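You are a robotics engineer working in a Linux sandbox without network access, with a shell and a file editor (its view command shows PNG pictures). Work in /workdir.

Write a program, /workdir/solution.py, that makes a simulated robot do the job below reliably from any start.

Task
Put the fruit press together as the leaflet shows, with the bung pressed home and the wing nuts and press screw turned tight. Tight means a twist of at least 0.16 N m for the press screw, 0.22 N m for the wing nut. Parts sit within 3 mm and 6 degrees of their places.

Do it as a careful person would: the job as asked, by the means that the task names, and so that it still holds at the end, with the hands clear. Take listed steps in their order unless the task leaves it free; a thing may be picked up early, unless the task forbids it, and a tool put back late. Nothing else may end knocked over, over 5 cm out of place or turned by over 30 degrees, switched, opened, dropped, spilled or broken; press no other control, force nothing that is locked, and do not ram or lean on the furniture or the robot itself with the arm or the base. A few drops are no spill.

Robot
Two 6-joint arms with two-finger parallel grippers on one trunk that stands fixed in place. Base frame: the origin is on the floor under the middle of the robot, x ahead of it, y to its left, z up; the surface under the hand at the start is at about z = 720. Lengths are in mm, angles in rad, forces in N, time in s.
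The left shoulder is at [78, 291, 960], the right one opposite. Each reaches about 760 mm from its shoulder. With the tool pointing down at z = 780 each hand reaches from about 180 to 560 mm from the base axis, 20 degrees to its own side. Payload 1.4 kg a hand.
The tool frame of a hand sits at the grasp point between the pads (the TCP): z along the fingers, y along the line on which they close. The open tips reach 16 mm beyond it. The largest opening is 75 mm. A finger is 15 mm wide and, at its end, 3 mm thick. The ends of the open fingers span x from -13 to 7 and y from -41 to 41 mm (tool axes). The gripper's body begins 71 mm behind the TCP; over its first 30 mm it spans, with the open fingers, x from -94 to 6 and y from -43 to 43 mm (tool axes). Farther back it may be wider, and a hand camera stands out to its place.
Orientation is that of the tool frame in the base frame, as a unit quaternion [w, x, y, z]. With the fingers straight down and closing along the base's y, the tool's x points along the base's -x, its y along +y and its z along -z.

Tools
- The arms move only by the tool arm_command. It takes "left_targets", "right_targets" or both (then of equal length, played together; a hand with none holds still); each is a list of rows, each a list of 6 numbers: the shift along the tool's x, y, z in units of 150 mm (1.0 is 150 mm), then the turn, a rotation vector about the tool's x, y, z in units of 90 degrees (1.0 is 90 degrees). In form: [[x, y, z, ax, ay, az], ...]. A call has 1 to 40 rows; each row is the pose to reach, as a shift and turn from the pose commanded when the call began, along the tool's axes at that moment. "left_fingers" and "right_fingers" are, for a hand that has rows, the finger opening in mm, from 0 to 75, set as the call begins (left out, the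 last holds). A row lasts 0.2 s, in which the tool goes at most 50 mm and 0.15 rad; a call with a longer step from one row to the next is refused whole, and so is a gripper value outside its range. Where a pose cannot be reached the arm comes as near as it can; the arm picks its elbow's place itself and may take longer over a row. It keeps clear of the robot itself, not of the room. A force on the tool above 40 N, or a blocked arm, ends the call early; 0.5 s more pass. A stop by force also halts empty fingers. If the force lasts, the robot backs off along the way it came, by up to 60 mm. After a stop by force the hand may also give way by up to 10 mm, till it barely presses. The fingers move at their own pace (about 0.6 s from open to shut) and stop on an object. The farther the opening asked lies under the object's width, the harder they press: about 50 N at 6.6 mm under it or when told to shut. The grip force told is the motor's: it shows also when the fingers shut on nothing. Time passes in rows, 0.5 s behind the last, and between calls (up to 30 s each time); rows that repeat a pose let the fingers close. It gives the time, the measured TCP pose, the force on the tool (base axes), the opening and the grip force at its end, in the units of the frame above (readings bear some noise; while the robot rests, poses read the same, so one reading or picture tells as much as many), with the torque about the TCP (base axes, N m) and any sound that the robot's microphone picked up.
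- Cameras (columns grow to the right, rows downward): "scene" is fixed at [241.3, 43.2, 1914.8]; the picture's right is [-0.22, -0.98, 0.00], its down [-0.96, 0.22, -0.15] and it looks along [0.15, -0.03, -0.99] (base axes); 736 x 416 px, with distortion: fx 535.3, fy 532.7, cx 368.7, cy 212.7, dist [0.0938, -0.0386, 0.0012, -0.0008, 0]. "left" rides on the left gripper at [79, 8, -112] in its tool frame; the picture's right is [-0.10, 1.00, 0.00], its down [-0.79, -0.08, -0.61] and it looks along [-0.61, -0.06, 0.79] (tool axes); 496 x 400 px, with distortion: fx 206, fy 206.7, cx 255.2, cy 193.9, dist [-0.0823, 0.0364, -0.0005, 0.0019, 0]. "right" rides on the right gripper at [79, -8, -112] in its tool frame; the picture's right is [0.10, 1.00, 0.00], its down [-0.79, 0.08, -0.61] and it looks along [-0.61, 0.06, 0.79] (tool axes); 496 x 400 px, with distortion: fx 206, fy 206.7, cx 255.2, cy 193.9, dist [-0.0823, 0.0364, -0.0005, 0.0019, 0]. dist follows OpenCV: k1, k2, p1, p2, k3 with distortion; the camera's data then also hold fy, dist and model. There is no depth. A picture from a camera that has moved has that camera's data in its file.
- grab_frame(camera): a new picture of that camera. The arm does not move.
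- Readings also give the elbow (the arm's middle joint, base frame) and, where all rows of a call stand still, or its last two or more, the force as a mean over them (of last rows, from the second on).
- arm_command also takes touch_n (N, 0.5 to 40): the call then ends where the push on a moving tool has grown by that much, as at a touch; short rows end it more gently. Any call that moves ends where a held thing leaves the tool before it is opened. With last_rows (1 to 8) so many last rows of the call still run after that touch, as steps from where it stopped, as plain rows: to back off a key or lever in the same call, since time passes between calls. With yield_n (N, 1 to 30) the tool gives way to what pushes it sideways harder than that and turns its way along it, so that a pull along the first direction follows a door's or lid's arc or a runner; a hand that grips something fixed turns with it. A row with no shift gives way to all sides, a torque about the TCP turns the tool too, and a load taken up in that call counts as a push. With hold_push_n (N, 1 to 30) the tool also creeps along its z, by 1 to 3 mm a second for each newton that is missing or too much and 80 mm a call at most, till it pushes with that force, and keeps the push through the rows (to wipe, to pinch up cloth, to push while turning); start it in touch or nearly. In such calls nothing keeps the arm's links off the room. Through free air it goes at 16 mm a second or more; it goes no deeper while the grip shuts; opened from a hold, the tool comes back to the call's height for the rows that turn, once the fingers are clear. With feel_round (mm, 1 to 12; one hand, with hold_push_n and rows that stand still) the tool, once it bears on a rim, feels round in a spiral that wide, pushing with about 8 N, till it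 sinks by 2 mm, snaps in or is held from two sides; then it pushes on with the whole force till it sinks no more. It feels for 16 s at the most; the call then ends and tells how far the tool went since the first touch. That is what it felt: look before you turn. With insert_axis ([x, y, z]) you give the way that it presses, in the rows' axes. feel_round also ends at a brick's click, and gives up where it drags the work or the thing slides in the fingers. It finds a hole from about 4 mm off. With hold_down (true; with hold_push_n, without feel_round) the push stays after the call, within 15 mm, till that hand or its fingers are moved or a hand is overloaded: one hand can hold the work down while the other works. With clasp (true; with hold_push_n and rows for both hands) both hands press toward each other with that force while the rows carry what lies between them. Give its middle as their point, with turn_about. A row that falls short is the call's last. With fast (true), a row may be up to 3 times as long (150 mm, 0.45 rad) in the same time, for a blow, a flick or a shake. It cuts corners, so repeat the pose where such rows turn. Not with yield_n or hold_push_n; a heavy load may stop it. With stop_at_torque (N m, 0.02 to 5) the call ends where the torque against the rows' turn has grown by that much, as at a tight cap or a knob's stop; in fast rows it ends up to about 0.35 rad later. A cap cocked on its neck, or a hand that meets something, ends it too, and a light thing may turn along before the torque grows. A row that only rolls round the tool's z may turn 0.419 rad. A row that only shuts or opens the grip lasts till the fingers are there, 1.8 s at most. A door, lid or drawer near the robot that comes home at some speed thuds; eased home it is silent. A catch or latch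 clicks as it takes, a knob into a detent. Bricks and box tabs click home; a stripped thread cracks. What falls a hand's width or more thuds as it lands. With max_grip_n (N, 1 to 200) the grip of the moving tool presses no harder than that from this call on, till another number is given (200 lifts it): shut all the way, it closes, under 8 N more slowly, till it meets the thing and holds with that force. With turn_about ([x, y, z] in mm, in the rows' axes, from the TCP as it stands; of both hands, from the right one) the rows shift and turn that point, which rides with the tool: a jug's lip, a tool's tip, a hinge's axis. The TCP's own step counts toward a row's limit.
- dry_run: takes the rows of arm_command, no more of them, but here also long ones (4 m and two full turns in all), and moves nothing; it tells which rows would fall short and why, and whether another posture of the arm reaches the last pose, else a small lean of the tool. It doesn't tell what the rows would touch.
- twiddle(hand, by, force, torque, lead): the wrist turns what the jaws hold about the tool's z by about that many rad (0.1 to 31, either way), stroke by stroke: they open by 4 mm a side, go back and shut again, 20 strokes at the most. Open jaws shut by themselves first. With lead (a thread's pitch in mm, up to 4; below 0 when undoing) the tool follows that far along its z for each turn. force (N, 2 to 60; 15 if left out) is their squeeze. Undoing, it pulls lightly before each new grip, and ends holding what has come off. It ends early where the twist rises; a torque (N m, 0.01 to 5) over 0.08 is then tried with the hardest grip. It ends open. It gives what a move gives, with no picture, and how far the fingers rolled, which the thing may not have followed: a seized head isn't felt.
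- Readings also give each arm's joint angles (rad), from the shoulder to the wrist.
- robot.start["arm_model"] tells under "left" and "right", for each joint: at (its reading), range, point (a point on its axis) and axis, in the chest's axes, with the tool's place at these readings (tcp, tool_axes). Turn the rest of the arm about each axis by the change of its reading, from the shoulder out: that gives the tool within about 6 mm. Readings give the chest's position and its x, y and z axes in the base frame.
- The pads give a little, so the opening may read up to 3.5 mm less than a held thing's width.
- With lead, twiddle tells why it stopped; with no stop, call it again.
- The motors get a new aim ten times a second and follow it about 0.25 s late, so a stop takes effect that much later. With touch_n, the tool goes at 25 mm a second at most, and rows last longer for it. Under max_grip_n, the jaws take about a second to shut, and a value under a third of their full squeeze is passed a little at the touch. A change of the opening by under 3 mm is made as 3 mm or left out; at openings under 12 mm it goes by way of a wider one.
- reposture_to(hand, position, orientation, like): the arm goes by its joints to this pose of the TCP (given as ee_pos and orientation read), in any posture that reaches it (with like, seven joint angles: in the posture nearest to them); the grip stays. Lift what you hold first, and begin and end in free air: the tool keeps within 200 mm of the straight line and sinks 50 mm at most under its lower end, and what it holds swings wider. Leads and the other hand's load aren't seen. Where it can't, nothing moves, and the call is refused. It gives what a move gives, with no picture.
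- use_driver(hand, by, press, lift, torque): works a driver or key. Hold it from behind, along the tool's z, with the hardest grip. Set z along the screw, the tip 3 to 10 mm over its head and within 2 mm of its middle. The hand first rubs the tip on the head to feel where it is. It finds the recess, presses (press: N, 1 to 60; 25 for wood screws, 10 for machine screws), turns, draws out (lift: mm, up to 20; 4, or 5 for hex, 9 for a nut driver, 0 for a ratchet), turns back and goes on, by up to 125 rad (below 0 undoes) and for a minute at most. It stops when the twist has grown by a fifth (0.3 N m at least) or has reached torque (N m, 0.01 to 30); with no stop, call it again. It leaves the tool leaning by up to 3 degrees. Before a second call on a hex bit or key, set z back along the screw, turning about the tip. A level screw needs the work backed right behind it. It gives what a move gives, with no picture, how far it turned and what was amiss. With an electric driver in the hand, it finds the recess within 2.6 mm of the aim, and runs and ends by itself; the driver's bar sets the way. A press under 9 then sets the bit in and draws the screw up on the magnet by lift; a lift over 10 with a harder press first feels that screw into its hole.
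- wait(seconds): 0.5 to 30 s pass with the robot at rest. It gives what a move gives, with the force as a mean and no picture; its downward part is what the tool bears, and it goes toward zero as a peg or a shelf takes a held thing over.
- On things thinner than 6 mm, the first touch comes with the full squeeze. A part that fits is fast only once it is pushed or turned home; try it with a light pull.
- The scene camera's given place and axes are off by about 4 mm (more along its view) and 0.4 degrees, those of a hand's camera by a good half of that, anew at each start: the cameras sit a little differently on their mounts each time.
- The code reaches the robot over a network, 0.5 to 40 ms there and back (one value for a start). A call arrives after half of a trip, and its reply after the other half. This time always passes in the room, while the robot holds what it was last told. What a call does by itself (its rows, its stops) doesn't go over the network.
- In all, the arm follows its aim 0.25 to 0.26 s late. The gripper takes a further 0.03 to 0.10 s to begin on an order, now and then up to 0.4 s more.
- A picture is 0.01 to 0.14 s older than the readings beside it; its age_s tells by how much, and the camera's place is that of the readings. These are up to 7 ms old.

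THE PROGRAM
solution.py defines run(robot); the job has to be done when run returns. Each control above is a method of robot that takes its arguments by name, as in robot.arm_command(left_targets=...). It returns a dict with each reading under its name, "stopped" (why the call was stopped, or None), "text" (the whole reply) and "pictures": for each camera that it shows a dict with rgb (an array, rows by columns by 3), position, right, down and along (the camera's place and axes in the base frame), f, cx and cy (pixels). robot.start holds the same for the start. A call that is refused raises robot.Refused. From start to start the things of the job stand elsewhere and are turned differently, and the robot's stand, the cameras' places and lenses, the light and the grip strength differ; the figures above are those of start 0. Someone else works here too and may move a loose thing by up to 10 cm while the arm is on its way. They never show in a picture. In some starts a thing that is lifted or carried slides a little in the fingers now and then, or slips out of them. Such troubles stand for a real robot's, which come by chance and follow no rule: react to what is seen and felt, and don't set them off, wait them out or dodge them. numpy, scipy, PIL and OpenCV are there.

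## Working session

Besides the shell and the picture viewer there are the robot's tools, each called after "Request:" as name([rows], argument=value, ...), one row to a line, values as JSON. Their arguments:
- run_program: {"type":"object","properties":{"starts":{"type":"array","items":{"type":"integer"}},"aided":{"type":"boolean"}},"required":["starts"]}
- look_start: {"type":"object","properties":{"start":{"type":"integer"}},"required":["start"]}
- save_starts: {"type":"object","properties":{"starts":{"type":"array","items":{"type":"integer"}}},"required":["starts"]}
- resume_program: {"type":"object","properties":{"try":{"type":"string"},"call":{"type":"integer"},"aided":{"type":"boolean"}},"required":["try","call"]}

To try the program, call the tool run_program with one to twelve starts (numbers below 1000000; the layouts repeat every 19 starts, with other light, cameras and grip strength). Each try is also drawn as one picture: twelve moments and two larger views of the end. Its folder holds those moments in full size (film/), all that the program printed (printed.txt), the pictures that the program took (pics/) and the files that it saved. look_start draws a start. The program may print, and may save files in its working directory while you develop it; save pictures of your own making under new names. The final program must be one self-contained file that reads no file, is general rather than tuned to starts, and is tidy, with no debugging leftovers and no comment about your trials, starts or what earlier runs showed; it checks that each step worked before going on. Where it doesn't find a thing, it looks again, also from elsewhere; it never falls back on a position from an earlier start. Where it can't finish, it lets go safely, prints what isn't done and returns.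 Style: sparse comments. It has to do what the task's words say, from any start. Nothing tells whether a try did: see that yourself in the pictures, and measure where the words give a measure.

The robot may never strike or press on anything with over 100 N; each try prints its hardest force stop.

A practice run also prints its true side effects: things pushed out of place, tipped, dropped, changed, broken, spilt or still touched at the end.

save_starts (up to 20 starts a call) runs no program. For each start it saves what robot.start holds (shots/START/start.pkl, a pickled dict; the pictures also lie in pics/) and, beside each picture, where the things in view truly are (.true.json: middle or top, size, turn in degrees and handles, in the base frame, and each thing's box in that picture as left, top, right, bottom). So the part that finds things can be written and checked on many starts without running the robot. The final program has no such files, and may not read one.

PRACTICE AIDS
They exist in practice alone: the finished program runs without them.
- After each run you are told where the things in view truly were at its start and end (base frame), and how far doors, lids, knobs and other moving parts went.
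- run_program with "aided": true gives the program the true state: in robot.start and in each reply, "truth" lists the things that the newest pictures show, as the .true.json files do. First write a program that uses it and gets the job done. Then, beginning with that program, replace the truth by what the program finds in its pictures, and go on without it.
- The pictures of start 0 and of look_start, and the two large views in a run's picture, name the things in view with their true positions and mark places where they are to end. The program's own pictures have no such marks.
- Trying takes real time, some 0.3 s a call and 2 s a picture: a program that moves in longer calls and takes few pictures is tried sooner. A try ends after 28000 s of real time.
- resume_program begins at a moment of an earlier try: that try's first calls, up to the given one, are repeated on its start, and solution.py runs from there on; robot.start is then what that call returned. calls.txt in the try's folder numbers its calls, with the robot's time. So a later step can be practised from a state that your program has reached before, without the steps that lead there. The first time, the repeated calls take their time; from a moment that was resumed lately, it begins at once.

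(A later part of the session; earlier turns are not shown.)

```bash
cd /workdir; cat src/d_arm.py src/f_plan.py
```

```text
# ---------------------------------------------------------------- the arms

STIFFNESS = np.array([80.0, 80.0, 80.0, 9.5, 9.5, 9.5])
FRICTION = np.radians([0.38, 0.42, 0.42, 0.61, 0.68, 0.65])
# Angles for each N m of load: the friction that it adds, and by how much the motors overbear it.
RUB = np.radians([0.107, 0.107, 0.107, 0.55, 0.8, 0.7])
YIELD = np.radians([0, 0.018, 0.035, 0.05, 0.64, 0])
TRAIL = np.radians([0.2, 0.07, 0.03, 0.04, 0.1, 0.06])
PLAY = np.radians([0, 0, 0, 0.13, 0.12, 0.2])
FLEX = np.radians([0, 0, 0, 0.42, 0, 0])
DROOP = np.radians([0, 0.3, 0.1, 0, 0, 0])


def finger_balls():
    """x, y, z and radius, with y from the pad."""
    balls = []
    for z in (14.5, 11, 7, 3, -2, -8, -15, -24, -35, -47):
        r = np.interp(-z, [-16, 0, 20, 40, 55], [2.6, 5, 12, 20, 26]) / 2
        far = np.interp(-z, [-16, 0, 18, 35, 48], [-5, -15, -35, -60, -94])
        n = min(int((8 - far) / (2 * r)) + 1, 5)
        balls += [(x, r, z, r) for x in np.linspace(far + r, 8 - r, n)]
    return np.array(balls)


FINGER = np.r_[finger_balls(), [(x, 17, -68, 15) for x in (-80, -55, -30, -5)]]
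PALM = np.array([(x, y, -74, 15) for x in (-80, -55, -30, -5) for y in (-32, -11, 11, 32)]
                + [(-44, 0, z, 33) for z in (-105, -130, -155)])


def camera_pose(picture):
    axes = np.array([picture["right"], picture["down"], picture["along"]]).T
    return pose(Rotation.from_matrix(axes).as_matrix(), picture["position"])


class Mount:
    """The fixed camera's error of place, learnt from what it sees."""

    jitter = spread(0.05, 0.05, 0.05, 0.003, 0.003, 0.003)
    correction = np.eye(4)

    def __init__(self, picture):
        self.side = "scene"
        self.given = camera_pose(picture)
        self.errors = np.zeros(6)
        self.doubt = np.diag(np.r_[4, 4, 6, np.radians([0.3] * 3)] ** 2)

    def camera(self, q, errors):
        return displaced(self.given, errors)


class Arm:
    """An arm with soft joints. Its errors of stand, joints and camera are learnt from its pictures."""

    jitter = spread(0.8, 0.8, 0.8, 0.12, 0.12, 0.12)

    def __init__(self, robot, side):
        self.robot, self.side = robot, side
        self.sign = 1 if side == "left" else -1
        self.chain = Chain(robot.start, side)
        self.errors = np.radians(-0.6) * np.eye(17)[4]
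        self.doubt = np.diag(np.r_[6, 6, 6, np.radians([0.65, 0.65, 0.35, 0.15, 0.25, 1.9, 1.5, 2.5]),
                                   2, 2, 2, np.radians([0.15, 0.15, 0.15])] ** 2)
        self.way, self.slack, self.sag = np.zeros(6), np.zeros(6), np.zeros(6)
        self.friction = FRICTION.copy()
        self.note(robot.start)
        self.aim = self.motors.copy()
        self.lens = inv(self.chain.fk(self.motors)) @ camera_pose(robot.start["pictures"][side])
        x, y, z = self.lens[:3, 3]
        self.stalk = np.array([(s * x, y, z - 9, 8) for s in (0, 0.2, 0.4, 0.6, 0.8)] + [(x + 8, y, z - 9, 17)])
        self.correction = np.eye(4)
        self.cargo = None
        self.aligned = False

    def note(self, reply):
        q = np.array(reply[self.side + "_joint angles"])[JOINTS]
        J, rounding = self.chain.jacobian(q)[:3], reply[self.side + "_ee_pos"] - self.chain.fk(q)[:3, 3]
        self.motors = q + J.T @ np.linalg.solve(J @ J.T + 5e3 * np.eye(3), rounding)
        self.gap = reply[self.side + "_finger_gap"]
        self.force = np.array(reply.get(self.side + "_mean force", reply[self.side + "_contact_force"]))
        self.torque = np.array(reply[self.side + "_ft_torque"])

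    @property
    def q(self):
        return self.motors - TRAIL * self.slack

    @property
    def pose(self):
        return self.tool(self.q)

    @property
    def foot(self):
        """The middle of the underside of the held thing, in the tool frame."""
        return self.cargo.local[:3, 3]

    def stand(self, errors):
        centre = pose(p=self.chain.shoulder)
        return centre @ nudge(errors[:6]) @ inv(centre)

    def bend(self, q, errors):
        load = self.chain.loads(q)
        return np.r_[0, errors[6:11]] + DROOP + FLEX * load + PLAY * np.tanh(load / 0.05)

    def camera(self, q, errors):
        return self.stand(errors) @ self.chain.fk(q + self.bend(q, errors)) @ self.lens @ nudge(errors[11:])

    def tool(self, q):
        return self.correction @ self.stand(self.errors) @ self.chain.fk(q + self.bend(q, self.errors))

    def solve(self, goals, exact=True):
        links = self.chain.ik(inv(self.correction @ self.stand(self.errors)) @ goals)
        q = links - np.r_[0, self.errors[6:11]]
        for _ in range(2 * exact):
            q = links - self.bend(q, self.errors)
        return q

    def hand_balls(self, gap):
        """Balls that fill the hand, in the tool frame, for one or more openings."""
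        half = np.asarray(gap, float)[..., None, None] / 2
        finger = FINGER + half * [0, 1, 0, 0]
        fixed = np.broadcast_to(np.r_[PALM, self.stalk], finger.shape[:-2] + (len(PALM) + len(self.stalk), 4))
        return np.concatenate([finger, finger * [1, -1, 1, 1], fixed], -2)

    def link_balls(self, q):
        points = carry(self.stand(self.errors), self.chain.frames(q)[1])
        shoulder, elbow, wrist, yaw, roll = (points[..., j, :] for j in range(1, 6))
        centres = [a + t * (b - a) for a, b in ((shoulder, elbow), (elbow, wrist)) for t in (0.2, 0.4, 0.6, 0.8, 1)]
        centres = np.stack(centres + [(wrist + yaw) / 2, yaw, roll], -2)
        return np.concatenate([centres, np.full(centres.shape[:-1] + (1,), 42.0)], -1)

    def balls(self, q, gap, tools=None):
        hand = self.hand_balls(gap)
        centres = carry(self.tool(q) if tools is None else tools, hand[..., :3])
        radii = np.broadcast_to(hand[..., 3:], centres.shape[:-1] + (1,))
        return np.concatenate([np.concatenate([centres, radii], -1), self.link_balls(q)], -2)

    def send(self, aims, fingers=None, **options):
        """Plays joint aims as rows."""
        poses = [self.chain.fk(self.aim)]
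        for goal in self.chain.fk(np.array(aims)):
            step = offset(inv(poses[-1]) @ goal)
            n = int(max(np.linalg.norm(step[:3]) / 48, np.linalg.norm(step[3:]) / 0.145)) + 1
            poses += list(between(poses[-1], goal, np.arange(1, n + 1) / n))
        if fingers is not None:
            options[self.side + "_fingers"] = float(np.clip(fingers, 0, 75))
        for i in range(0, len(poses) - 1, 40):
            rows = offset(inv(poses[i]) @ np.array(poses[i + 1:i + 41])) / np.repeat([150, np.pi / 2], 3)
            reply = self.robot.arm_command(**{self.side + "_targets": rows.tolist()}, **options)
            self.note(reply)
            if reply["stopped"] or any("reach" in key for key in reply):
                self.reset()
                raise Failed("the arm was stopped")
        self.aim = np.array(aims[-1])

    def reset(self):
        """Tells the arm to stay where it is, so that its aim is known again."""
        self.aim, self.way = self.motors.copy(), np.zeros(6)
        here = self.chain.fk(self.aim)
        try:
            self.note(self.robot.reposture_to(
                hand=self.side, position=here[:3, 3].tolist(), like=np.insert(self.aim, 2, 0).tolist(),
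                orientation=np.roll(Rotation.from_matrix(here[:3, :3]).as_quat(), 1).tolist()))
        except self.robot.Refused:
            pass

    def strain(self, path, point, force):
        """By how much the joints' aims must lead for a point of the tool to bear on something."""
        levers = self.chain.jacobian(path, carry(self.chain.fk(path), [point])[:, 0])
        return (1e-3 * np.asarray(force)[..., None] * levers[:, :3]).sum(1) / STIFFNESS

    def follow(self, path, push=None, free=True, rest=1, **options):
        """Goes through joint poses, one a row, leading the joints by their friction, the load and the push."""
        path = np.array(path)
        strain = self.strain(path, *push) if push else np.zeros_like(path)
        if self.cargo:
            strain += self.strain(path, carry(self.cargo.local, self.cargo.part.middle), self.cargo.part.weight * UP)
        path, strain = (np.r_[rows, [rows[-1]] * rest] for rows in (path, strain))
        before, loads = self.motors, self.chain.loads(path)
        aims = path + self.sag + strain - YIELD * loads
        leads = self.friction + TRAIL + RUB * np.abs(strain * STIFFNESS - loads)
        for aim, lead, step in zip(aims, leads, np.diff(path, axis=0, prepend=[self.q])):
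            self.way = np.clip(self.way + step / 0.001, -1, 1)
            aim += self.way * lead
        recent = np.r_[[self.q], path][-rest - 6:]
        travelled = np.abs(recent[-1] - recent[0]) > 0.015
        self.send(aims, **options)
        self.slack = np.where(travelled, self.way, np.clip(self.slack + (self.motors - before) / TRAIL, -1, 1))
        dbg_weigh(self, path, travelled, free)
        if free:
            short = np.clip(path[-1] - self.q, -0.015, 0.015) * (np.abs(self.way) > 0.99)
            self.sag = np.clip(0.9 * self.sag + 0.3 * short, -0.012, 0.012)
            self.friction += 0.06 * travelled * self.way * short

    def sweep(self, corners, pace=40.0, **options):
        """Goes through corners in joint space, easing in and out."""
        corners = np.array([self.q, *corners])
        fine = np.vstack([np.linspace(a, b, 12, endpoint=False) for a, b in zip(corners, corners[1:])] + [corners[-1:]])
        poses = self.chain.fk(fine)
        steps = offset(inv(poses[:-1]) @ poses[1:])
        rows = np.maximum(np.linalg.norm(steps[:, :3], axis=1), 300 * np.linalg.norm(steps[:, 3:], axis=1)) / pace
        length = np.r_[0, np.cumsum(rows + 1e-9)]
        n = int(length[-1] + 2.5)
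        speed = np.minimum(1, np.minimum((np.arange(n) + 1) / 2, (n - np.arange(n)) / 3.5))
        marks = np.cumsum(speed) / speed.sum() * length[-1]
        self.follow(np.transpose([np.interp(marks, length, joint) for joint in fine.T]), **options)

    def line(self, goal, pace=12.0, **options):
        n = 4 + int(6 * np.linalg.norm(displacement(self.pose, goal)[3:]))
        path = self.solve(between(self.pose, goal, np.arange(1, n + 1) / n))
        if self.chain.margin(path).min() < -0.1:
            raise Failed("the way is out of reach")
        self.sweep(path, pace, **options)

    def miss(self, goal, point=(0, 0, 0)):
        return carry(goal, point) - carry(self.pose, point)

    def settle(self, goal, within=0.8, point=(0, 0, 0), tries=4, free=True):
        """Creeps on till the point of the tool is where the goal has it."""
        for _ in range(tries):
            error = np.r_[self.miss(goal, point), displacement(self.pose, goal)[3:]] * np.repeat([1, 80], 3)
            if np.linalg.norm(error[:2]) < within and np.abs(error[2:]).max() < 2 * within:
                return
            J = self.chain.jacobian(self.q, carry(self.pose, point)) * np.repeat([1, 80], 3)[:, None]
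            options = []
            for used in itertools.product((False, True), repeat=6):
                step = np.zeros(6)
                step[list(used)] = np.linalg.lstsq(J[:, list(used)], error, rcond=None)[0]
                left = ((error - J @ step) ** 2 @ [1, 1, 0.25, 1, 1, 1]
                        + (0.002 * J[:, list(used)]).T ** 2 @ [1, 1, 0.25, 1, 1, 1] @ np.ones(sum(used)))
                options.append((left, step))
            step = min(options, key=lambda option: option[0])[1]
            if not step.any():
                return
            self.way[step == 0] *= 0.5
            self.follow([self.q + step], free=free, rest=2)

    def relax(self, fingers=None):
        """Takes the spring out of the joints."""
        self.way = np.zeros(6)
        self.send([self.motors + self.sag - YIELD * self.chain.loads(self.q)] * 2, fingers)

    def fingers(self, opening):
        self.send([self.aim], opening)


# ---------------------------------------------------------------- planning

# Where on the pads a part is taken (tool x and z), and what that costs.
BITES = ((-2, 3, 0.0), (0, 8, 0.15), (3, 11.5, 0.5), (0, 11.5, 0.5))
NO_WAY = 1e3
ABOVE_ALL = TABLE + 135
NEAR_EDGE = 300.0


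class Grasps:
    """All ways to hold a part: tool poses in its frame."""

    def __init__(self, part, holds, room, arm):
        poses, widths, costs = [], [], []
        spins = pose(pointing(0, np.arange(-180, 180, 5.0)))
        for (frame, width, cost), flip, (x, z, extra) in itertools.product(holds, (0, 180), BITES):
            ways = frame @ pose(rz(flip)) @ spins @ shift(-x, 0, -z)
            hand = arm.hand_balls(width + 10)
            balls = np.concatenate([carry(ways, hand[:, :3]), np.tile(hand[:, 3:], (len(ways), 1, 1))], -1)
            ways = ways[room.clearance(balls, [Thing(part, np.eye(4))], 3, floor=False) > 2.5]
            poses += list(ways)
            widths += [width] * len(ways)
            costs += [cost + extra] * len(ways)
        self.poses, self.widths, self.costs = np.array(poses), np.array(widths), np.array(costs)


class Stop:
    """A pose in which a part is put down or taken up. It is reached from above, the last way (entry) in touch."""

    def __init__(self, local, on=None, entry=0.0, lands=None, cost=0.0, spare=8.0, peek=None):
        self.local, self.on, self.entry, self.cost, self.spare = local, on, entry, cost, spare
        self.lands, self.peek = lands, peek

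    @property
    def where(self):
        return self.local if self.on is None else self.on.pose @ self.local

    @property
    def rise(self):
        return max(self.entry + 24, ABOVE_ALL - self.where[2, 3])


class Planner:
    def __init__(self, room):
        self.room, self.grasps = room, {}
        trunk = Part("trunk", None, 0, 0)
        trunk.slab(300, 800, 0, 215, 0, 0, x=-20)
        self.fixtures = [Thing(trunk.finish(), on_table(0, 0))]

    def obstacles(self, *apart):
        return [thing for thing in self.room.known() if thing not in apart] + self.fixtures

    def clearance(self, arm, q, gap):
        """How far the arm and its load keep from all things, and from the height to which any loose thing reaches."""
        balls = arm.balls(q, gap)[..., :-13, :]
        links = arm.link_balls(q)[..., 5:, :]
        if arm.cargo:
            part = arm.cargo.part
            points = carry(arm.tool(q) @ arm.cargo.local, np.r_[part.corners, part.spots])
            balls = np.concatenate([balls, np.concatenate([points, 0 * points[..., :1]], -1)], -2)
        balls = np.concatenate([balls, links], -2)
        above = (balls[..., 2] - balls[..., 3]).min(-1) - ABOVE_ALL + 45
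        return np.minimum(self.room.clearance(balls, self.obstacles(arm.cargo), 30.0), above)

    def route(self, arm, goal, gap):
        """Corners of a way in joint space that keeps off everything."""
        start, lift = arm.q, np.array([0, -1, 0, 1, 0, 0.0])
        low, high = arm.chain.limits.T + [[0.08], [-0.08]]
        rooms = self.clearance(arm, np.array([start, goal]), gap)
        ends = arm.chain.fk(np.array([start, goal]))

        def clear(corners, most):
            for a, b in zip([start, *corners], corners):
                path = np.linspace(a, b, int(np.abs(b - a).max() / 0.05) + 3)
                apart = np.linalg.norm(arm.chain.fk(path)[:, None, :2, 3] - ends[:, :2, 3], axis=-1)
                need = np.minimum((rooms - 2 + 0.15 * apart).min(1), most)
                if (self.clearance(arm, path, gap) < need).any():
                    return False
            return True

        def length(corners):
            return np.linalg.norm(np.diff([start, *corners], axis=0) * [3, 3, 2, 1, 1, 0.7], axis=1).sum()

        def climbs(q):
            straight = arm.chain.ik(pose(p=np.outer([40, 80, 120], UP)) @ arm.chain.fk(q))
            steps = [[]] + [list(straight[:k + 1]) for k in np.flatnonzero(arm.chain.margin(straight) > 0.03)]
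            return steps + [way + [np.clip([q, *way][-1] + by * lift, low, high)] for way in steps[:3] for by in (0.12, 0.3)]

        rng, ups, downs = np.random.default_rng(0), climbs(start), [way[::-1] + [goal] for way in climbs(goal)]
        ways = sorted((up + down for up in ups for down in downs), key=length)
        middles = np.clip((start + goal) / 2 + 0.35 * lift + rng.normal(0, [0.25, 0.25, 0.3, 0.4, 0.3, 0.5], (120, 6)), low, high)
        ways += sorted((ups[rng.integers(len(ups))] + [q] + downs[rng.integers(len(downs))]
                        for q in middles[middles[:, 2] > 0.5]), key=length)
        for most, corners in itertools.product((22, 10), ways):
            if clear(corners, most):
                return corners
        raise Failed("no free way for the arm")

    def way_out(self, thing):
        """The least shift along the table after which the thing can be lifted past what overhangs it."""
        points, others = carry(thing.pose, thing.part.points), self.obstacles(thing)
        if thing.holder is None:
            for distance in (0, 8, 16, 24, 32, 40):
                shifts = at_height(ngon(distance, 12), 0)
                lifts = (points + shifts[:, None])[:, None] + np.outer(np.arange(3, 45, 8), UP)[:, None]
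                rooms = [self.room.room_at(lift.reshape(-1, 3), others) for lift in lifts[:12 if distance else 1]]
                if max(rooms) > (3 if distance else 0):
                    return shifts[np.argmax(rooms)]
        return np.zeros(3)

    def roomier(self, thing):
        """A place close by with more room, to which the thing can be slid."""
        points, others = carry(thing.pose, thing.part.points), self.obstacles(thing)
        least, options = min(self.room.room_at(points, others) - 1, 3), []
        for direction in at_height(ngon(1, 12), 0):
            for distance in range(5, 41, 5):
                room = self.room.room_at(points + distance * direction, others)
                if room < least or thing.middle[0] + distance * direction[0] < NEAR_EDGE:
                    break
                options.append((min(room, 25) - 0.1 * distance, distance * direction))
        return [Stop(pose(p=way) @ thing.pose) for _, way in sorted(options, key=lambda option: -option[0])[:2]]

    def free_places(self, thing, arms):
        """Places on the open table where the thing can lie as it lies now, or else on its side."""
        spots = at_height(grid(np.arange(NEAR_EDGE + 30, 520, 20), np.arange(-330, 431, 20)), TABLE + 20)
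        balls = np.c_[spots, np.zeros(len(spots))][:, None]
        rooms = self.room.clearance(balls, self.obstacles(thing), 110, floor=False) - thing.part.size
        reaches = np.array([np.abs(np.linalg.norm((spots - arm.chain.shoulder)[:, :2], axis=1) - 340) for arm in arms])
        rest, period, _ = thing.part.rests[-1]
        best = {np.argmax(np.where(rooms > 30, rooms - 0.3 * reach, -NO_WAY)) for reach in (*reaches, reaches.max(0))}
        return [Stop(on_table(*spots[k, :2], yaw) @ rest, spare=12) for k in best for yaw in np.arange(0, period or 1, 30)]

    def reach_cost(self, arm, tools, rise):
        cost = 0.0
        for height in (0, rise):
            margin = arm.chain.margin(arm.solve(shift(z=height) @ tools, exact=False))
            cost = np.maximum(cost, np.where(margin < 0.07, NO_WAY, 4 * np.maximum(0.35 - margin, 0) ** 2 / 0.35))
        return cost

    def crowd_cost(self, arm, tools, gaps, stop, apart):
        """What the nearness of other things costs on the way straight up from these tool poses."""
        cost = np.zeros(len(tools))
        for height in np.r_[0, np.arange(12, stop.rise + 20, 25).clip(None, stop.rise)]:
            open_ = np.flatnonzero(cost < NO_WAY)
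            if len(open_):
                lifted = shift(z=height) @ tools[open_]
                balls = arm.balls(arm.solve(lifted, exact=False), gaps[open_], lifted)
                room = self.room.clearance(np.delete(balls, np.s_[-13:-8], 1), self.obstacles(*apart), 20, floor=False)
                floor = (balls[..., 2] - balls[..., 3]).min(1) - TABLE
                price = 1.5 * (1 - room / 20) ** 3 + np.maximum(1 - floor / 4, 0)
                cost[open_] = np.maximum(cost[open_], np.where((room < 0.8) | (floor < 0), NO_WAY, price))
        return cost

    def plan(self, thing, goals, middles, arms, taste=None, rough=False):
        """The first carry of the cheapest chain of carries: its cost, arm, grasp, width and where it ends."""
        part = thing.part
        if (part, rough) not in self.grasps:
            self.grasps[part, rough] = Grasps(part, part.holds + part.pinches * rough, self.room, arms[0])
        grasps = self.grasps[part, rough]
        poses, widths, costs = grasps.poses, grasps.widths, grasps.costs
        holder = thing.holder if thing.holder in arms else None
        if holder:
            poses, widths, costs = np.r_[poses, [inv(thing.local)]], np.r_[widths, holder.gap + 2], np.r_[costs, 0]
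        n = len(poses)
        stops = [Stop(thing.pose, spare=14), *middles, *goals]
        ends = np.arange(len(stops)) > len(middles)
        puts = [stop.where for stop in stops]
        takes = [where if stop.lands is None else stop.lands for stop, where in zip(stops, puts)]
        edge = np.array([[8, 0, 16, 1], [-5, 0, 16, 1], [-94, 0, -48, 1], [100, 0, -125, 1.0]]).T

        def first_guess(where, stop):
            tools = where @ poses
            above = (tools[:, 2] @ edge).min(1) > TABLE - 0.5
            cost = np.full((len(arms), n), NO_WAY)
            for row, arm in zip(cost, arms):
                row[above] = self.reach_cost(arm, tools[above], stop.rise)
            return cost.ravel()

        table = np.full((2, len(stops), len(arms) * n), NO_WAY)
        for i, stop in enumerate(stops):
            if i:
                table[1, i] = first_guess(puts[i], stop) + stop.cost
            if i and not ends[i]:
                table[0, i] = table[1, i] - stop.cost if stop.lands is None else first_guess(takes[i], stop)
            elif i and taste:
                table[1, i] += np.concatenate([taste(arm, puts[i] @ poses) for arm in arms])
        if not holder:
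            table[0, 0] = first_guess(takes[0], stops[0])
        checked = table >= NO_WAY
        if holder:
            table[0, 1:, n - 1::n] = NO_WAY
            table[0, 0, arms.index(holder) * n + n - 1] = 0
        holding = np.tile(costs, len(arms)) + 2.0
        for _ in range(400):
            reached, chains = np.where(np.arange(len(stops)), NO_WAY, 0.0), []
            for _ in range(3 if middles else 1):
                lifted = reached[:, None] + table[0]
                held = lifted.min(0) + holding
                total = held + table[1]
                reached = total.min(1)
                chains.append((np.where(ends, reached, 2 * NO_WAY), total, lifted))
            last = int(np.argmin([chain[0].min() for chain in chains]))
            cost, i = chains[last][0].min(), chains[last][0].argmin()
            if cost >= NO_WAY:
                return None
            sure = True
            for _, total, lifted in chains[last::-1]:
                g, end = total[i].argmin(), i
                i = lifted[:, g].argmin()
                merit = lifted[i] + holding + table[1, end]
                for side, row in ((0, i), (1, end)):
                    if not checked[side, row, g]:
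                        sure = False
                        batch = np.argsort(np.where(checked[side, row], 2 * NO_WAY, merit))[:120]
                        batch = batch[~checked[side, row, batch] & (merit[batch] < NO_WAY)]
                        checked[side, row, batch] = True
                        for k, arm in enumerate(arms):
                            own = batch[batch // n == k]
                            tools = (takes, puts)[side][row] @ poses[own % n]
                            gaps = widths[own % n] + (stops[row].spare if side else stops[0].spare)
                            table[side, row, own] += self.crowd_cost(arm, tools, gaps, stops[row], [thing])
            if sure:
                dbg("plan", thing.part.name, float(cost), "carries", last + 1, arms[g // n], "tilts", tilt_of(takes[0] @ poses[g % n]), tilt_of(puts[end] @ poses[g % n]), "width", widths[g % n], "to", puts[end])
                return cost, arms[g // n], poses[g % n], widths[g % n], stops[end]
        return None
```

```bash
cd /workdir; cat src/e_vision.py
```

```text
# ---------------------------------------------------------------- pictures

# Brightness, red to green and green to blue, as logarithms against the table: middle and spread.
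COLOURS = {
    "steel": ((0.55, -0.145, -0.15), (0.5, 0.06, 0.06)),
    "brown": ((-0.7, 0.22, 0.2), (0.4, 0.09, 0.14)),
    "wood": ((-0.1, 0.17, 0.34), (0.5, 0.08, 0.11)),
    "red": ((-0.4, 0.8, 0.0), (0.9, 0.35, 0.2)),
    "black": ((-0.7, -0.11, -0.12), (0.45, 0.07, 0.07)),
    "brass": ((0.2, 0.06, 0.55), (0.9, 0.09, 0.22)),
    "cream": ((0.85, -0.12, -0.02), (0.35, 0.06, 0.07)),
}
WORK_AREA = (240.0, 770.0, -470.0, 620.0)


def around(point, half):
    return point[0] - half, point[0] + half, point[1] - half, point[1] + half


class View:
    def __init__(self, picture, mount, q, balls):
        self.mount, self.q, self.balls, self.correction = mount, q, balls, mount.correction
        self.pose = self.camera(mount.errors)
        self.focal = np.array([picture["f"], picture.get("fy", picture["f"])])
        self.centre = np.array([picture["cx"], picture["cy"]], float)
        self.dist = np.array(picture.get("dist", np.zeros(5)), float)
        self.rgb = cv2.GaussianBlur(picture["rgb"].astype(np.float32), (0, 0), 0.6)
        self.root = np.sqrt(self.rgb + 10)
        self.size = np.array(self.rgb.shape[1::-1])
        self.maps = {}

    def camera(self, errors):
        return self.correction @ self.mount.camera(self.q, errors)

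    @property
    def eye(self):
        return self.pose[:3, 3]

    def project(self, points):
        local = (points - self.eye) @ self.pose[:3, :3]
        depth = np.maximum(local[..., 2], 1e-3)
        x, y = (np.clip(local[..., i] / depth, -2, 2) for i in (0, 1))
        k1, k2, p1, p2, k3 = self.dist
        r = x * x + y * y
        g = np.maximum(1 + r * (k1 + r * (k2 + r * k3)), 0.7) + 2 * (p1 * y + p2 * x)
        return np.stack([x * g + p2 * r, y * g + p1 * r], -1) * self.focal + self.centre

    def inside(self, uv):
        return ((uv > 3) & (uv < self.size - 4)).all(-1)

    def open_to(self, points):
        """Which points are in the picture and not behind an arm."""
        clear = self.inside(self.project(points))
        balls = carry(self.pose, self.balls[:, :3]) - self.eye
        clear[clear] = ~pierced(points[clear] - self.eye, balls, self.balls[:, 3]).any(1)
        return clear

    def sample(self, image, uv, method=cv2.INTER_LINEAR):
        uv = uv.astype(np.float32)
        return np.concatenate([cv2.remap(image, uv[i:i + 30000], None, method) for i in range(0, len(uv), 30000)])

    def pixel_size(self, point):
        return np.linalg.norm(point - self.eye) / self.focal[0]

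    def colour(self, name):
        """How much each pixel looks like the colour, 0 to 1."""
        if "tone" not in self.maps:
            logs = np.log(self.rgb + 8)
            table = at_height(grid(np.arange(290, 660, 15), np.arange(-400, 500, 15)), TABLE)
            table = table[self.open_to(table)]
            logs -= np.median(self.sample(logs, self.project(table)[None])[0] if len(table) > 30 else logs, 0 if len(table) > 30 else (0, 1))
            self.maps["tone"] = logs @ np.float32([[1 / 3, 1, 0], [1 / 3, -1, 1], [1 / 3, 0, -1]])
        if name not in self.maps:
            middle, width = np.float32(COLOURS[name])
            self.maps[name] = np.exp(-0.25 * (((self.maps["tone"] - middle) / width) ** 2).sum(2) ** 1.5)
        return self.maps[name]

    def grain(self, blur):
        """The direction of the edge at each pixel, as a vector at twice its angle."""
        if blur not in self.maps:
            gx, gy = (cv2.Sobel(self.root, -1, i, 1 - i) / 8 for i in (1, 0))
            tensor = np.dstack([(gx * gx - gy * gy).sum(2), 2 * (gx * gy).sum(2), (gx * gx + gy * gy).sum(2)])
            tensor /= tensor[..., 2:] + 0.12
            self.maps[blur] = cv2.GaussianBlur(tensor[..., :2], (0, 0), blur)
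        return self.maps[blur]

    def normals(self, points, tangents):
        along = unit(self.project(points + 0.5 * tangents) - self.project(points))
        return along[..., ::-1] * [-1, 1]

    def support(self, points, normals, blur):
        """Summed agreement of the picture with each set of edge points."""
        grain = self.sample(self.grain(blur), self.project(points).reshape(-1, points.shape[-2], 2))
        nx, ny = np.moveaxis(normals, -1, 0)
        grain = grain.reshape(points.shape[:-1] + (2,))
        return (grain[..., 0] * (nx * nx - ny * ny) + grain[..., 1] * 2 * nx * ny).sum(-1)

    def match(self, uv, normals, reach):
        """How far along its normal the nearest clear edge lies from each point, and how clear it is."""
        steps = np.arange(-reach - 1.5, reach + 1.51, 0.5)
        lines = uv[:, None] + normals[:, None] * steps[:, None]
        along = normals[:, None, ::-1] * [1, -1]
        profile = sum(self.sample(self.root, lines + k * along, cv2.INTER_CUBIC) for k in (-1, 0, 1)) / 3
        slope = np.linalg.norm(profile[:, 2:] - profile[:, :-2], axis=2)
        peak = (slope[:, 1:-1] >= slope[:, 2:]) & (slope[:, 1:-1] > slope[:, :-2])
        merit = peak * np.minimum(slope[:, 1:-1], 1.5) * np.exp(-(steps[2:-2] / reach) ** 2)
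        i, j = np.arange(len(uv)), merit.argmax(1) + 1
        a, b, c = slope[i, j - 1], slope[i, j], slope[i, j + 1]
        fine = np.clip(0.25 * (a - c) / np.minimum(a - 2 * b + c, -1e-6), -0.5, 0.5)
        return steps[j + 1] + fine, peak.any(1) * np.clip((b - 0.15) / 0.5, 0, 1)


class Room:
    """What stands where, and the fitting of that to pictures."""

    def __init__(self, arms):
        self.arms, self.things = arms, []

    def add(self, part, local=None, holder=None):
        self.things.append(Thing(part, local, holder))
        return self.things[-1]

    def known(self):
        return [thing for thing in self.things if thing.found]

    def hidden(self, eye, points, things):
        hidden = np.zeros(len(points), bool)
        if things:
            poses = np.array([thing.pose for thing in things])
            middles = carry(poses, [[thing.part.middle] for thing in things])[:, 0]
            near = pierced(points - eye, middles - eye, np.array([thing.part.size for thing in things]))
            for thing, M, rays in zip(things, inv(poses), near.T):
                rays = rays & ~hidden
                if rays.any():
                    hidden[rays] = thing.part.hides(carry(M, eye), carry(M, points[rays]))
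        return hidden

    def covered(self, view, points, things=None):
        covered = ~view.open_to(points)
        covered[~covered] = self.hidden(view.eye, points[~covered], self.known() if things is None else things)
        return covered

    def outline(self, view, things):
        """The edge points of things that the view shows, their directions and whose they are."""
        points, tangents, owners = [np.zeros((0, 3))], [np.zeros((0, 3))], [np.zeros(0, int)]
        for k, thing in enumerate(things):
            M = thing.pose
            p, t = thing.part.edges(carry(inv(M), view.eye))
            points.append(carry(M, p))
            tangents.append(t @ M[:3, :3].T)
            owners.append(np.full(len(p), k))
        points, tangents, owners = np.vstack(points), np.vstack(tangents), np.concatenate(owners)
        shown = ~self.covered(view, points) & (np.abs((unit(points - view.eye) * tangents).sum(1)) < 0.985)
        return points[shown], tangents[shown], owners[shown]

    def family(self, thing):
        return [other for other in self.known() if other.rides(thing)]

    def agreement(self, views, *things):
        """How well the views bear the things out, 0 to 1, and how many edge points they show of them."""
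        hits, count = 0.0, 0
        for view in views:
            points, tangents, _ = self.outline(view, things)
            if len(points):
                normals = view.normals(points, tangents)
                gap, weight = view.match(view.project(points), normals, 1.5)
                grain = view.sample(view.grain(0.5), view.project(points)[None])[0]
                lined_up = (grain * np.c_[normals[:, 0] ** 2 - normals[:, 1] ** 2, 2 * normals.prod(1)]).sum(1)
                hits += ((weight > 0.05) * (lined_up > 0.5 * np.linalg.norm(grain, axis=1)) * np.exp(-(gap / 0.9) ** 4)).sum()
                count += len(points)
        return hits / (count + 3), count

    def hues(self, views, thing, spots, screens):
        """For each spot of the thing that the screens leave in sight, how much it has the thing's colour."""
        values, spots = [], carry(thing.pose, spots)
        for view in views if len(spots) else []:
            shown = spots[~self.covered(view, spots, screens)]
            if len(shown):
                values += list(view.sample(view.colour(thing.part.colour), view.project(shown)[None])[0])
        return np.array(values)

    def tint(self, views, thing):
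        values = self.hues(views, thing, thing.part.spots, [other for other in self.known() if other is not thing])
        return values.sum() / (len(values) + 1)

    def shade(self, views, point):
        """How bright a small spot is against the surface round it, as a logarithm."""
        probes, ratios = point + at_height(np.r_[ngon(2, 4), ngon(10, 8)], 0), [0.0]
        for view in views:
            if view.open_to(probes).all():
                light = np.log(view.sample(view.rgb, view.project(probes)[None])[0].mean(1) + 8)
                ratios.append(light[:4].mean() - np.median(light[4:]))
        return np.mean(ratios)

    def adjust(self, views, movers, marks=(), reaches=(3, 2, 1.5), learn=False):
        """Fits the movers (thing: spread) to the views. With marks, things that stay, it fits the cameras too."""
        things = [t for t in self.known() if t in marks or any(t.rides(mover) for mover in movers)]
        cameras = learn or bool(marks)
        mounts = list(dict.fromkeys(view.mount for view in views)) if cameras else []
        bases = {**movers, **{m: np.linalg.cholesky(m.doubt) for m in mounts},
                 **{view: view.mount.jitter for view in views if cameras}}
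        ends = np.cumsum([basis.shape[1] for basis in bases.values()])
        slot = {key: slice(end - basis.shape[1], end) for (key, basis), end in zip(bases.items(), ends)}
        x, first = np.zeros(ends[-1]), {thing: thing.pose for thing in movers}
        links = {view: np.zeros((6, len(x))) for view in views}
        given = {view: view.camera(view.mount.errors) for view in views}
        for view in views if cameras else []:
            probes = [view.camera(view.mount.errors + 0.01 * d) for d in bases[view.mount].T]
            links[view][:, slot[view.mount]] = 100 * displacement(given[view], np.array(probes)).T
            links[view][:, slot[view]] = bases[view]
        if cameras:
            stack = np.vstack([links[view] / np.repeat([1, 0.003], 3)[:, None] for view in views])
            moved = np.concatenate([displacement(given[view], view.pose) / np.repeat([1, 0.003], 3) for view in views])
            x = np.linalg.solve(stack.T @ stack + 1e-3 * np.eye(len(x)), stack.T @ moved)

        def apply():
            for thing, basis in movers.items():
                thing.put(displaced(first[thing], basis @ x[slot[thing]]), thing.holder)
            for view in views if cameras else []:
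                errors = view.mount.errors + bases[view.mount] @ x[slot[view.mount]]
                view.pose = displaced(view.camera(errors), bases[view] @ x[slot[view]])

        information = np.eye(len(x))
        for reach in reaches:
            found = {}
            for view in views:
                points, tangents, owners = self.outline(view, things)
                if len(points):
                    uv, normals = view.project(points), view.normals(points, tangents)
                    gap, weight = view.match(uv, normals, reach)
                    local = inv(np.array([t.pose for t in things]))[owners] @ np.c_[points, np.ones(len(uv))][..., None]
                    found[view] = local, owners, uv + normals * gap[:, None], normals, weight
            for _ in range(2):
                information, pull = np.eye(len(x)), -x
                poses = np.array([thing.pose for thing in things])
                for view, (local, owners, target, normals, weight) in found.items():
                    points = (poses[owners] @ local)[:, :3, 0]
                    uv = view.project(points)
                    gap = ((target - uv) * normals).sum(1)
                    rate = np.stack([((view.project(points + d) - uv) * normals).sum(1) for d in 0.1 * np.eye(3)], 1) * 10
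                    J = -np.c_[rate, np.cross(points - view.eye, rate)] @ links[view]
                    for thing, basis in movers.items():
                        own = np.array([t.rides(thing) for t in things])[owners]
                        J[own, slot[thing]] = np.c_[rate, np.cross(points - thing.pose[:3, 3], rate)][own] @ basis
                    w = weight / (1 + (gap / (0.3 * reach)) ** 2) ** 2 / 0.6 ** 2
                    information = information + J.T @ (J * w[:, None])
                    pull = pull + J.T @ (w * gap)
                x = x + np.linalg.solve(information, pull)
                apply()
        doubt = np.linalg.inv(information)
        for mount in mounts if learn else []:
            mount.errors = mount.errors + bases[mount] @ x[slot[mount]]
            mount.doubt = bases[mount] @ doubt[slot[mount], slot[mount]] @ bases[mount].T

    def swivel(self, view, things, limit):
        """Turns the view's camera, by up to limit degrees, to where it best shows the things."""
        for half, step, blur in ((limit, 0.9, 2.5), (1.0, 0.33, 1.0)):
            points, tangents, _ = self.outline(view, things)
            if len(points) < 30:
                return
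            thin = len(points) // 160 + 1
            points, tangents = points[::thin], tangents[::thin]
            spins = turn(np.radians(grid(span(half, step), span(half, step), span(half, 2 * step))) @ view.pose[:3, :3].T)
            scores = view.support((points - view.eye) @ spins + view.eye, view.normals(points, tangents), blur)
            view.pose = pose(spins[scores.argmax()] @ view.pose[:3, :3], view.eye)

    def choose(self, views, thing, poses, blur):
        """Puts the thing at the one of these poses that the views bear out best."""
        moves, scores = poses @ inv(thing.pose), np.zeros(len(poses))
        for view in views:
            points, tangents, _ = self.outline(view, self.family(thing))
            if len(points) > 5:
                thin = len(points) // 100 + 1
                for i in range(0, len(poses), 1500):
                    M = moves[i:i + 1500]
                    moved = carry(M, points[::thin])
                    normals = view.normals(moved, tangents[::thin] @ np.swapaxes(M[:, :3, :3], 1, 2))
                    scores[i:i + 1500] += view.support(moved, normals, blur)
        if scores.any():
            thing.put(poses[scores.argmax()], thing.holder)

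    def best_views(self, views, point, size, n=3):
        """The views that show the place most closely."""
        probes = point + np.r_[at_height(ngon(0.6 * size, 6), 0), [12 * UP]]
        merits = [(~self.covered(view, probes)).mean() ** 2 / view.pixel_size(point) for view in views]
        return [views[i] for i in np.argsort(merits)[::-1][:n] if merits[i] > 0]

    def vacant(self, view):
        """The pixels that show none of the known things."""
        mask = np.ones(view.rgb.shape[:2], np.uint8)
        for thing in self.known():
            for solid in thing.part.solids:
                corners = carry(thing.pose, solid)
                if ((corners - view.eye) @ view.pose[:3, 2]).min() > 20:
                    cv2.fillConvexPoly(mask, cv2.convexHull(np.int32(view.project(corners).round())), 0)
        return np.float32(cv2.erode(mask, np.ones((3, 3))))

    def hints(self, views, thing, area, level):
        """Places in the area where the colours suggest the thing, best first, each with a way to lie."""
        x0, x1, y0, y1 = area
        step = 1.5 if thing.part.size < 30 else 3.0
        xs, ys = np.arange(x0, x1, step), np.arange(y0, y1, step)
        places, hints = grid(xs, ys), []
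        masks = [self.vacant(view) if level == TABLE else np.ones_like(view.rgb[..., 0]) for view in views]
        for rest, period, face in thing.part.rests:
            points = at_height(places, level + face)
            coarse = points.reshape(len(xs), len(ys), 3)[2::4, 2::4]
            total, weights = 0.0, 5e-2
            for view, mask in zip(views, masks):
                shown = np.float32(view.open_to(coarse.reshape(-1, 3))).reshape(coarse.shape[:2])
                if shown.any():
                    uv = view.project(points).reshape(len(xs), len(ys), 2)
                    weight = cv2.resize(shown, uv.shape[1::-1]) * view.sample(mask, uv) / view.pixel_size(points.mean(0))
                    total, weights = total + weight * view.sample(view.colour(thing.part.colour), uv), weights + weight
            if np.ndim(total) == 0:
                break
            plan, best = np.float32(total / weights), np.zeros((len(xs), len(ys)), np.float32)
            half = int(thing.part.size / step) + 8
            for yaw in np.arange(0, period or 1, 15):
                mask = np.zeros((2 * half + 1,) * 2, np.uint8)
                for solid in thing.part.solids:
                    corners = carry(pose(rz(yaw)) @ rest, solid)[:, 1::-1] / step + half
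                    cv2.fillConvexPoly(mask, cv2.convexHull(np.int32(corners.round())), 1)
                ring = cv2.dilate(mask, np.ones((11, 11))) - cv2.dilate(mask, np.ones((3, 3)))
                best = np.maximum(best, cv2.filter2D(plan, -1, np.float32(mask / mask.sum() - 0.8 * ring / ring.sum())))
            peaks = np.flatnonzero((best == cv2.dilate(best, np.ones((13, 13)))) & (best > 0.06))
            hints += [(best.flat[i], places[i], rest, period) for i in peaks]
        return [hint[1:] for hint in sorted(hints, key=lambda hint: -hint[0])]

    def try_at(self, views, thing, place, rest, period, level, half):
        """Tries all turns and small shifts of the thing about a place, and leaves it at the best."""
        pixel = min(view.pixel_size(np.r_[place, level]) for view in views)
        step = max(1.5 * pixel, half / 5)
        shifts = at_height(grid(span(half, step), span(half, step)), 0)
        turns = span(15, min(15, np.degrees(1.5 * step / thing.part.size))) if period else np.zeros(1)
        best = (-np.inf,)
        for yaw in np.arange(0, period or 1, 30):
            thing.put(pose(rz(yaw), (*place, level)) @ rest)
            centre, scores, count = np.r_[place, level], 0.0, 15
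            for view in views:
                points, tangents, _ = self.outline(view, self.family(thing))
                if len(points):
                    thin = len(points) // 120 + 1
                    spun = (points[::thin] - centre) @ np.swapaxes(rz(turns), 1, 2) + centre
                    normals = view.normals(spun, tangents[::thin] @ np.swapaxes(rz(turns), 1, 2))
                    scores = scores + view.support(spun[:, None] + shifts[:, None], normals[:, None], 1.0)
                    count += spun.shape[1]
            if count > 15 and scores.max() / count > best[0]:
                i, j = np.unravel_index(scores.argmax(), scores.shape)
                best = scores.max() / count, pose(rz(yaw + turns[i]), centre + shifts[j]) @ rest
        if len(best) > 1:
            thing.put(best[1])

    def merit(self, views, thing):
        fit, count = self.agreement(views, thing)
        return fit * min(1.0, 0.5 + self.tint(views, thing) / 0.4) * min(1.0, count / 50 if len(views) > 1 else count / 25)

    def absent(self, view, thing):
        """Whether the view plainly shows the thing's place without it."""
        others = [other for other in self.known() if not other.rides(thing)]
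        shown = ~self.covered(view, carry(thing.pose, thing.part.spots), others)
        return shown.mean() > 0.5 and self.tint([view], thing) < 0.08 and self.agreement([view], thing)[0] < 0.2

    def refine(self, views, thing, reaches=(3, 2, 1.5)):
        """Fits a thing that rests on something level, also in the turns that look alike, and tells how well it fits."""
        self.adjust(views, {thing: spread(4, 4, 0.4, az=8)}, reaches=reaches)
        first, centre, results = thing.pose, pose(p=thing.middle), []
        for yaw in [0] + thing.part.alike:
            if yaw:
                thing.put(centre @ pose(rz(yaw)) @ inv(centre) @ first, thing.holder)
                self.adjust(views, {thing: spread(4, 4, 0.4, az=8)}, reaches=reaches)
            fit, count = self.agreement(views, thing)
            signs = self.hues(views, thing, thing.part.telltale, self.known()) - 0.3
            results.append(((fit - 0.3) * count + 8 * signs.sum() + 2 * (not yaw), thing.local))
        dbg("  alike", np.array([result[0] for result in results])) if thing.part.alike else None
        thing.local = max(results, key=lambda result: result[0])[1]
        return self.merit(views, thing)

    def search(self, views, thing, area=WORK_AREA, level=TABLE, least=0.42, shun=()):
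        """Looks for the thing, unless it is borne out best where it is. If it isn't found, it keeps no place."""
        best, known = (least, None), thing.pose if thing.found else None
        thing.local = thing.holder = None
        taken = self.known()
        hints = [hint for hint in self.hints(views, thing, area, level)
                 if self.room_at(np.r_[hint[0], level + 5], taken) > 0
                 and all(np.linalg.norm(hint[0] - place[:2]) > 15 for place in shun)]
        for hint in [None] * (known is not None) + hints[:5]:
            thing.local = None
            near = self.best_views(views, np.r_[hint[0] if hint else known[:2, 3], level + 15], thing.part.size)
            if not near:
                continue
            if hint:
                self.try_at(near, thing, *hint, level, 6 + thing.part.size / 8)
            else:
                thing.put(known)
            merit = self.refine(near, thing)
            dbg("  try", thing, merit)
            if merit > best[0] and self.room_at(carry(thing.pose, thing.part.spots), taken) > -1.5:
                best = merit, thing.pose
            if best[0] > 0.62:
                break
        thing.local = best[1]
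        return thing.found

    def room_at(self, points, things):
        points = np.atleast_2d(points)
        return self.clearance(np.c_[points, np.zeros(len(points))], things, floor=False)

    def clearance(self, balls, things, cap=40.0, floor=True):
        """The least distance of each set of balls from the things and the table."""
        flat = balls.reshape(-1, 4)
        gaps = np.minimum(flat[:, 2] - flat[:, 3] - TABLE, cap) if floor else np.full(len(flat), cap)
        for thing in things:
            reach = thing.part.size + cap + flat[:, 3]
            near = np.flatnonzero(((flat[:, :3] - thing.middle) ** 2).sum(1) < reach ** 2)
            for frame, (hx, hy, hz, corner, wall) in thing.part.bulk if len(near) else []:
                x, y, z = (np.abs(carry(inv(thing.pose @ frame), flat[near, :3])) - [hx - corner, hy - corner, hz]).T
                side = np.hypot(np.maximum(x, 0), np.maximum(y, 0)) + np.minimum(np.maximum(x, y), 0) - corner
                side = np.maximum(side, -side - wall)
                gap = np.hypot(np.maximum(side, 0), np.maximum(z, 0)) + np.minimum(np.maximum(side, z), 0)
                gaps[near] = np.minimum(gaps[near], gap - flat[near, 3])
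        return gaps.reshape(balls.shape[:-1]).min(-1)
```

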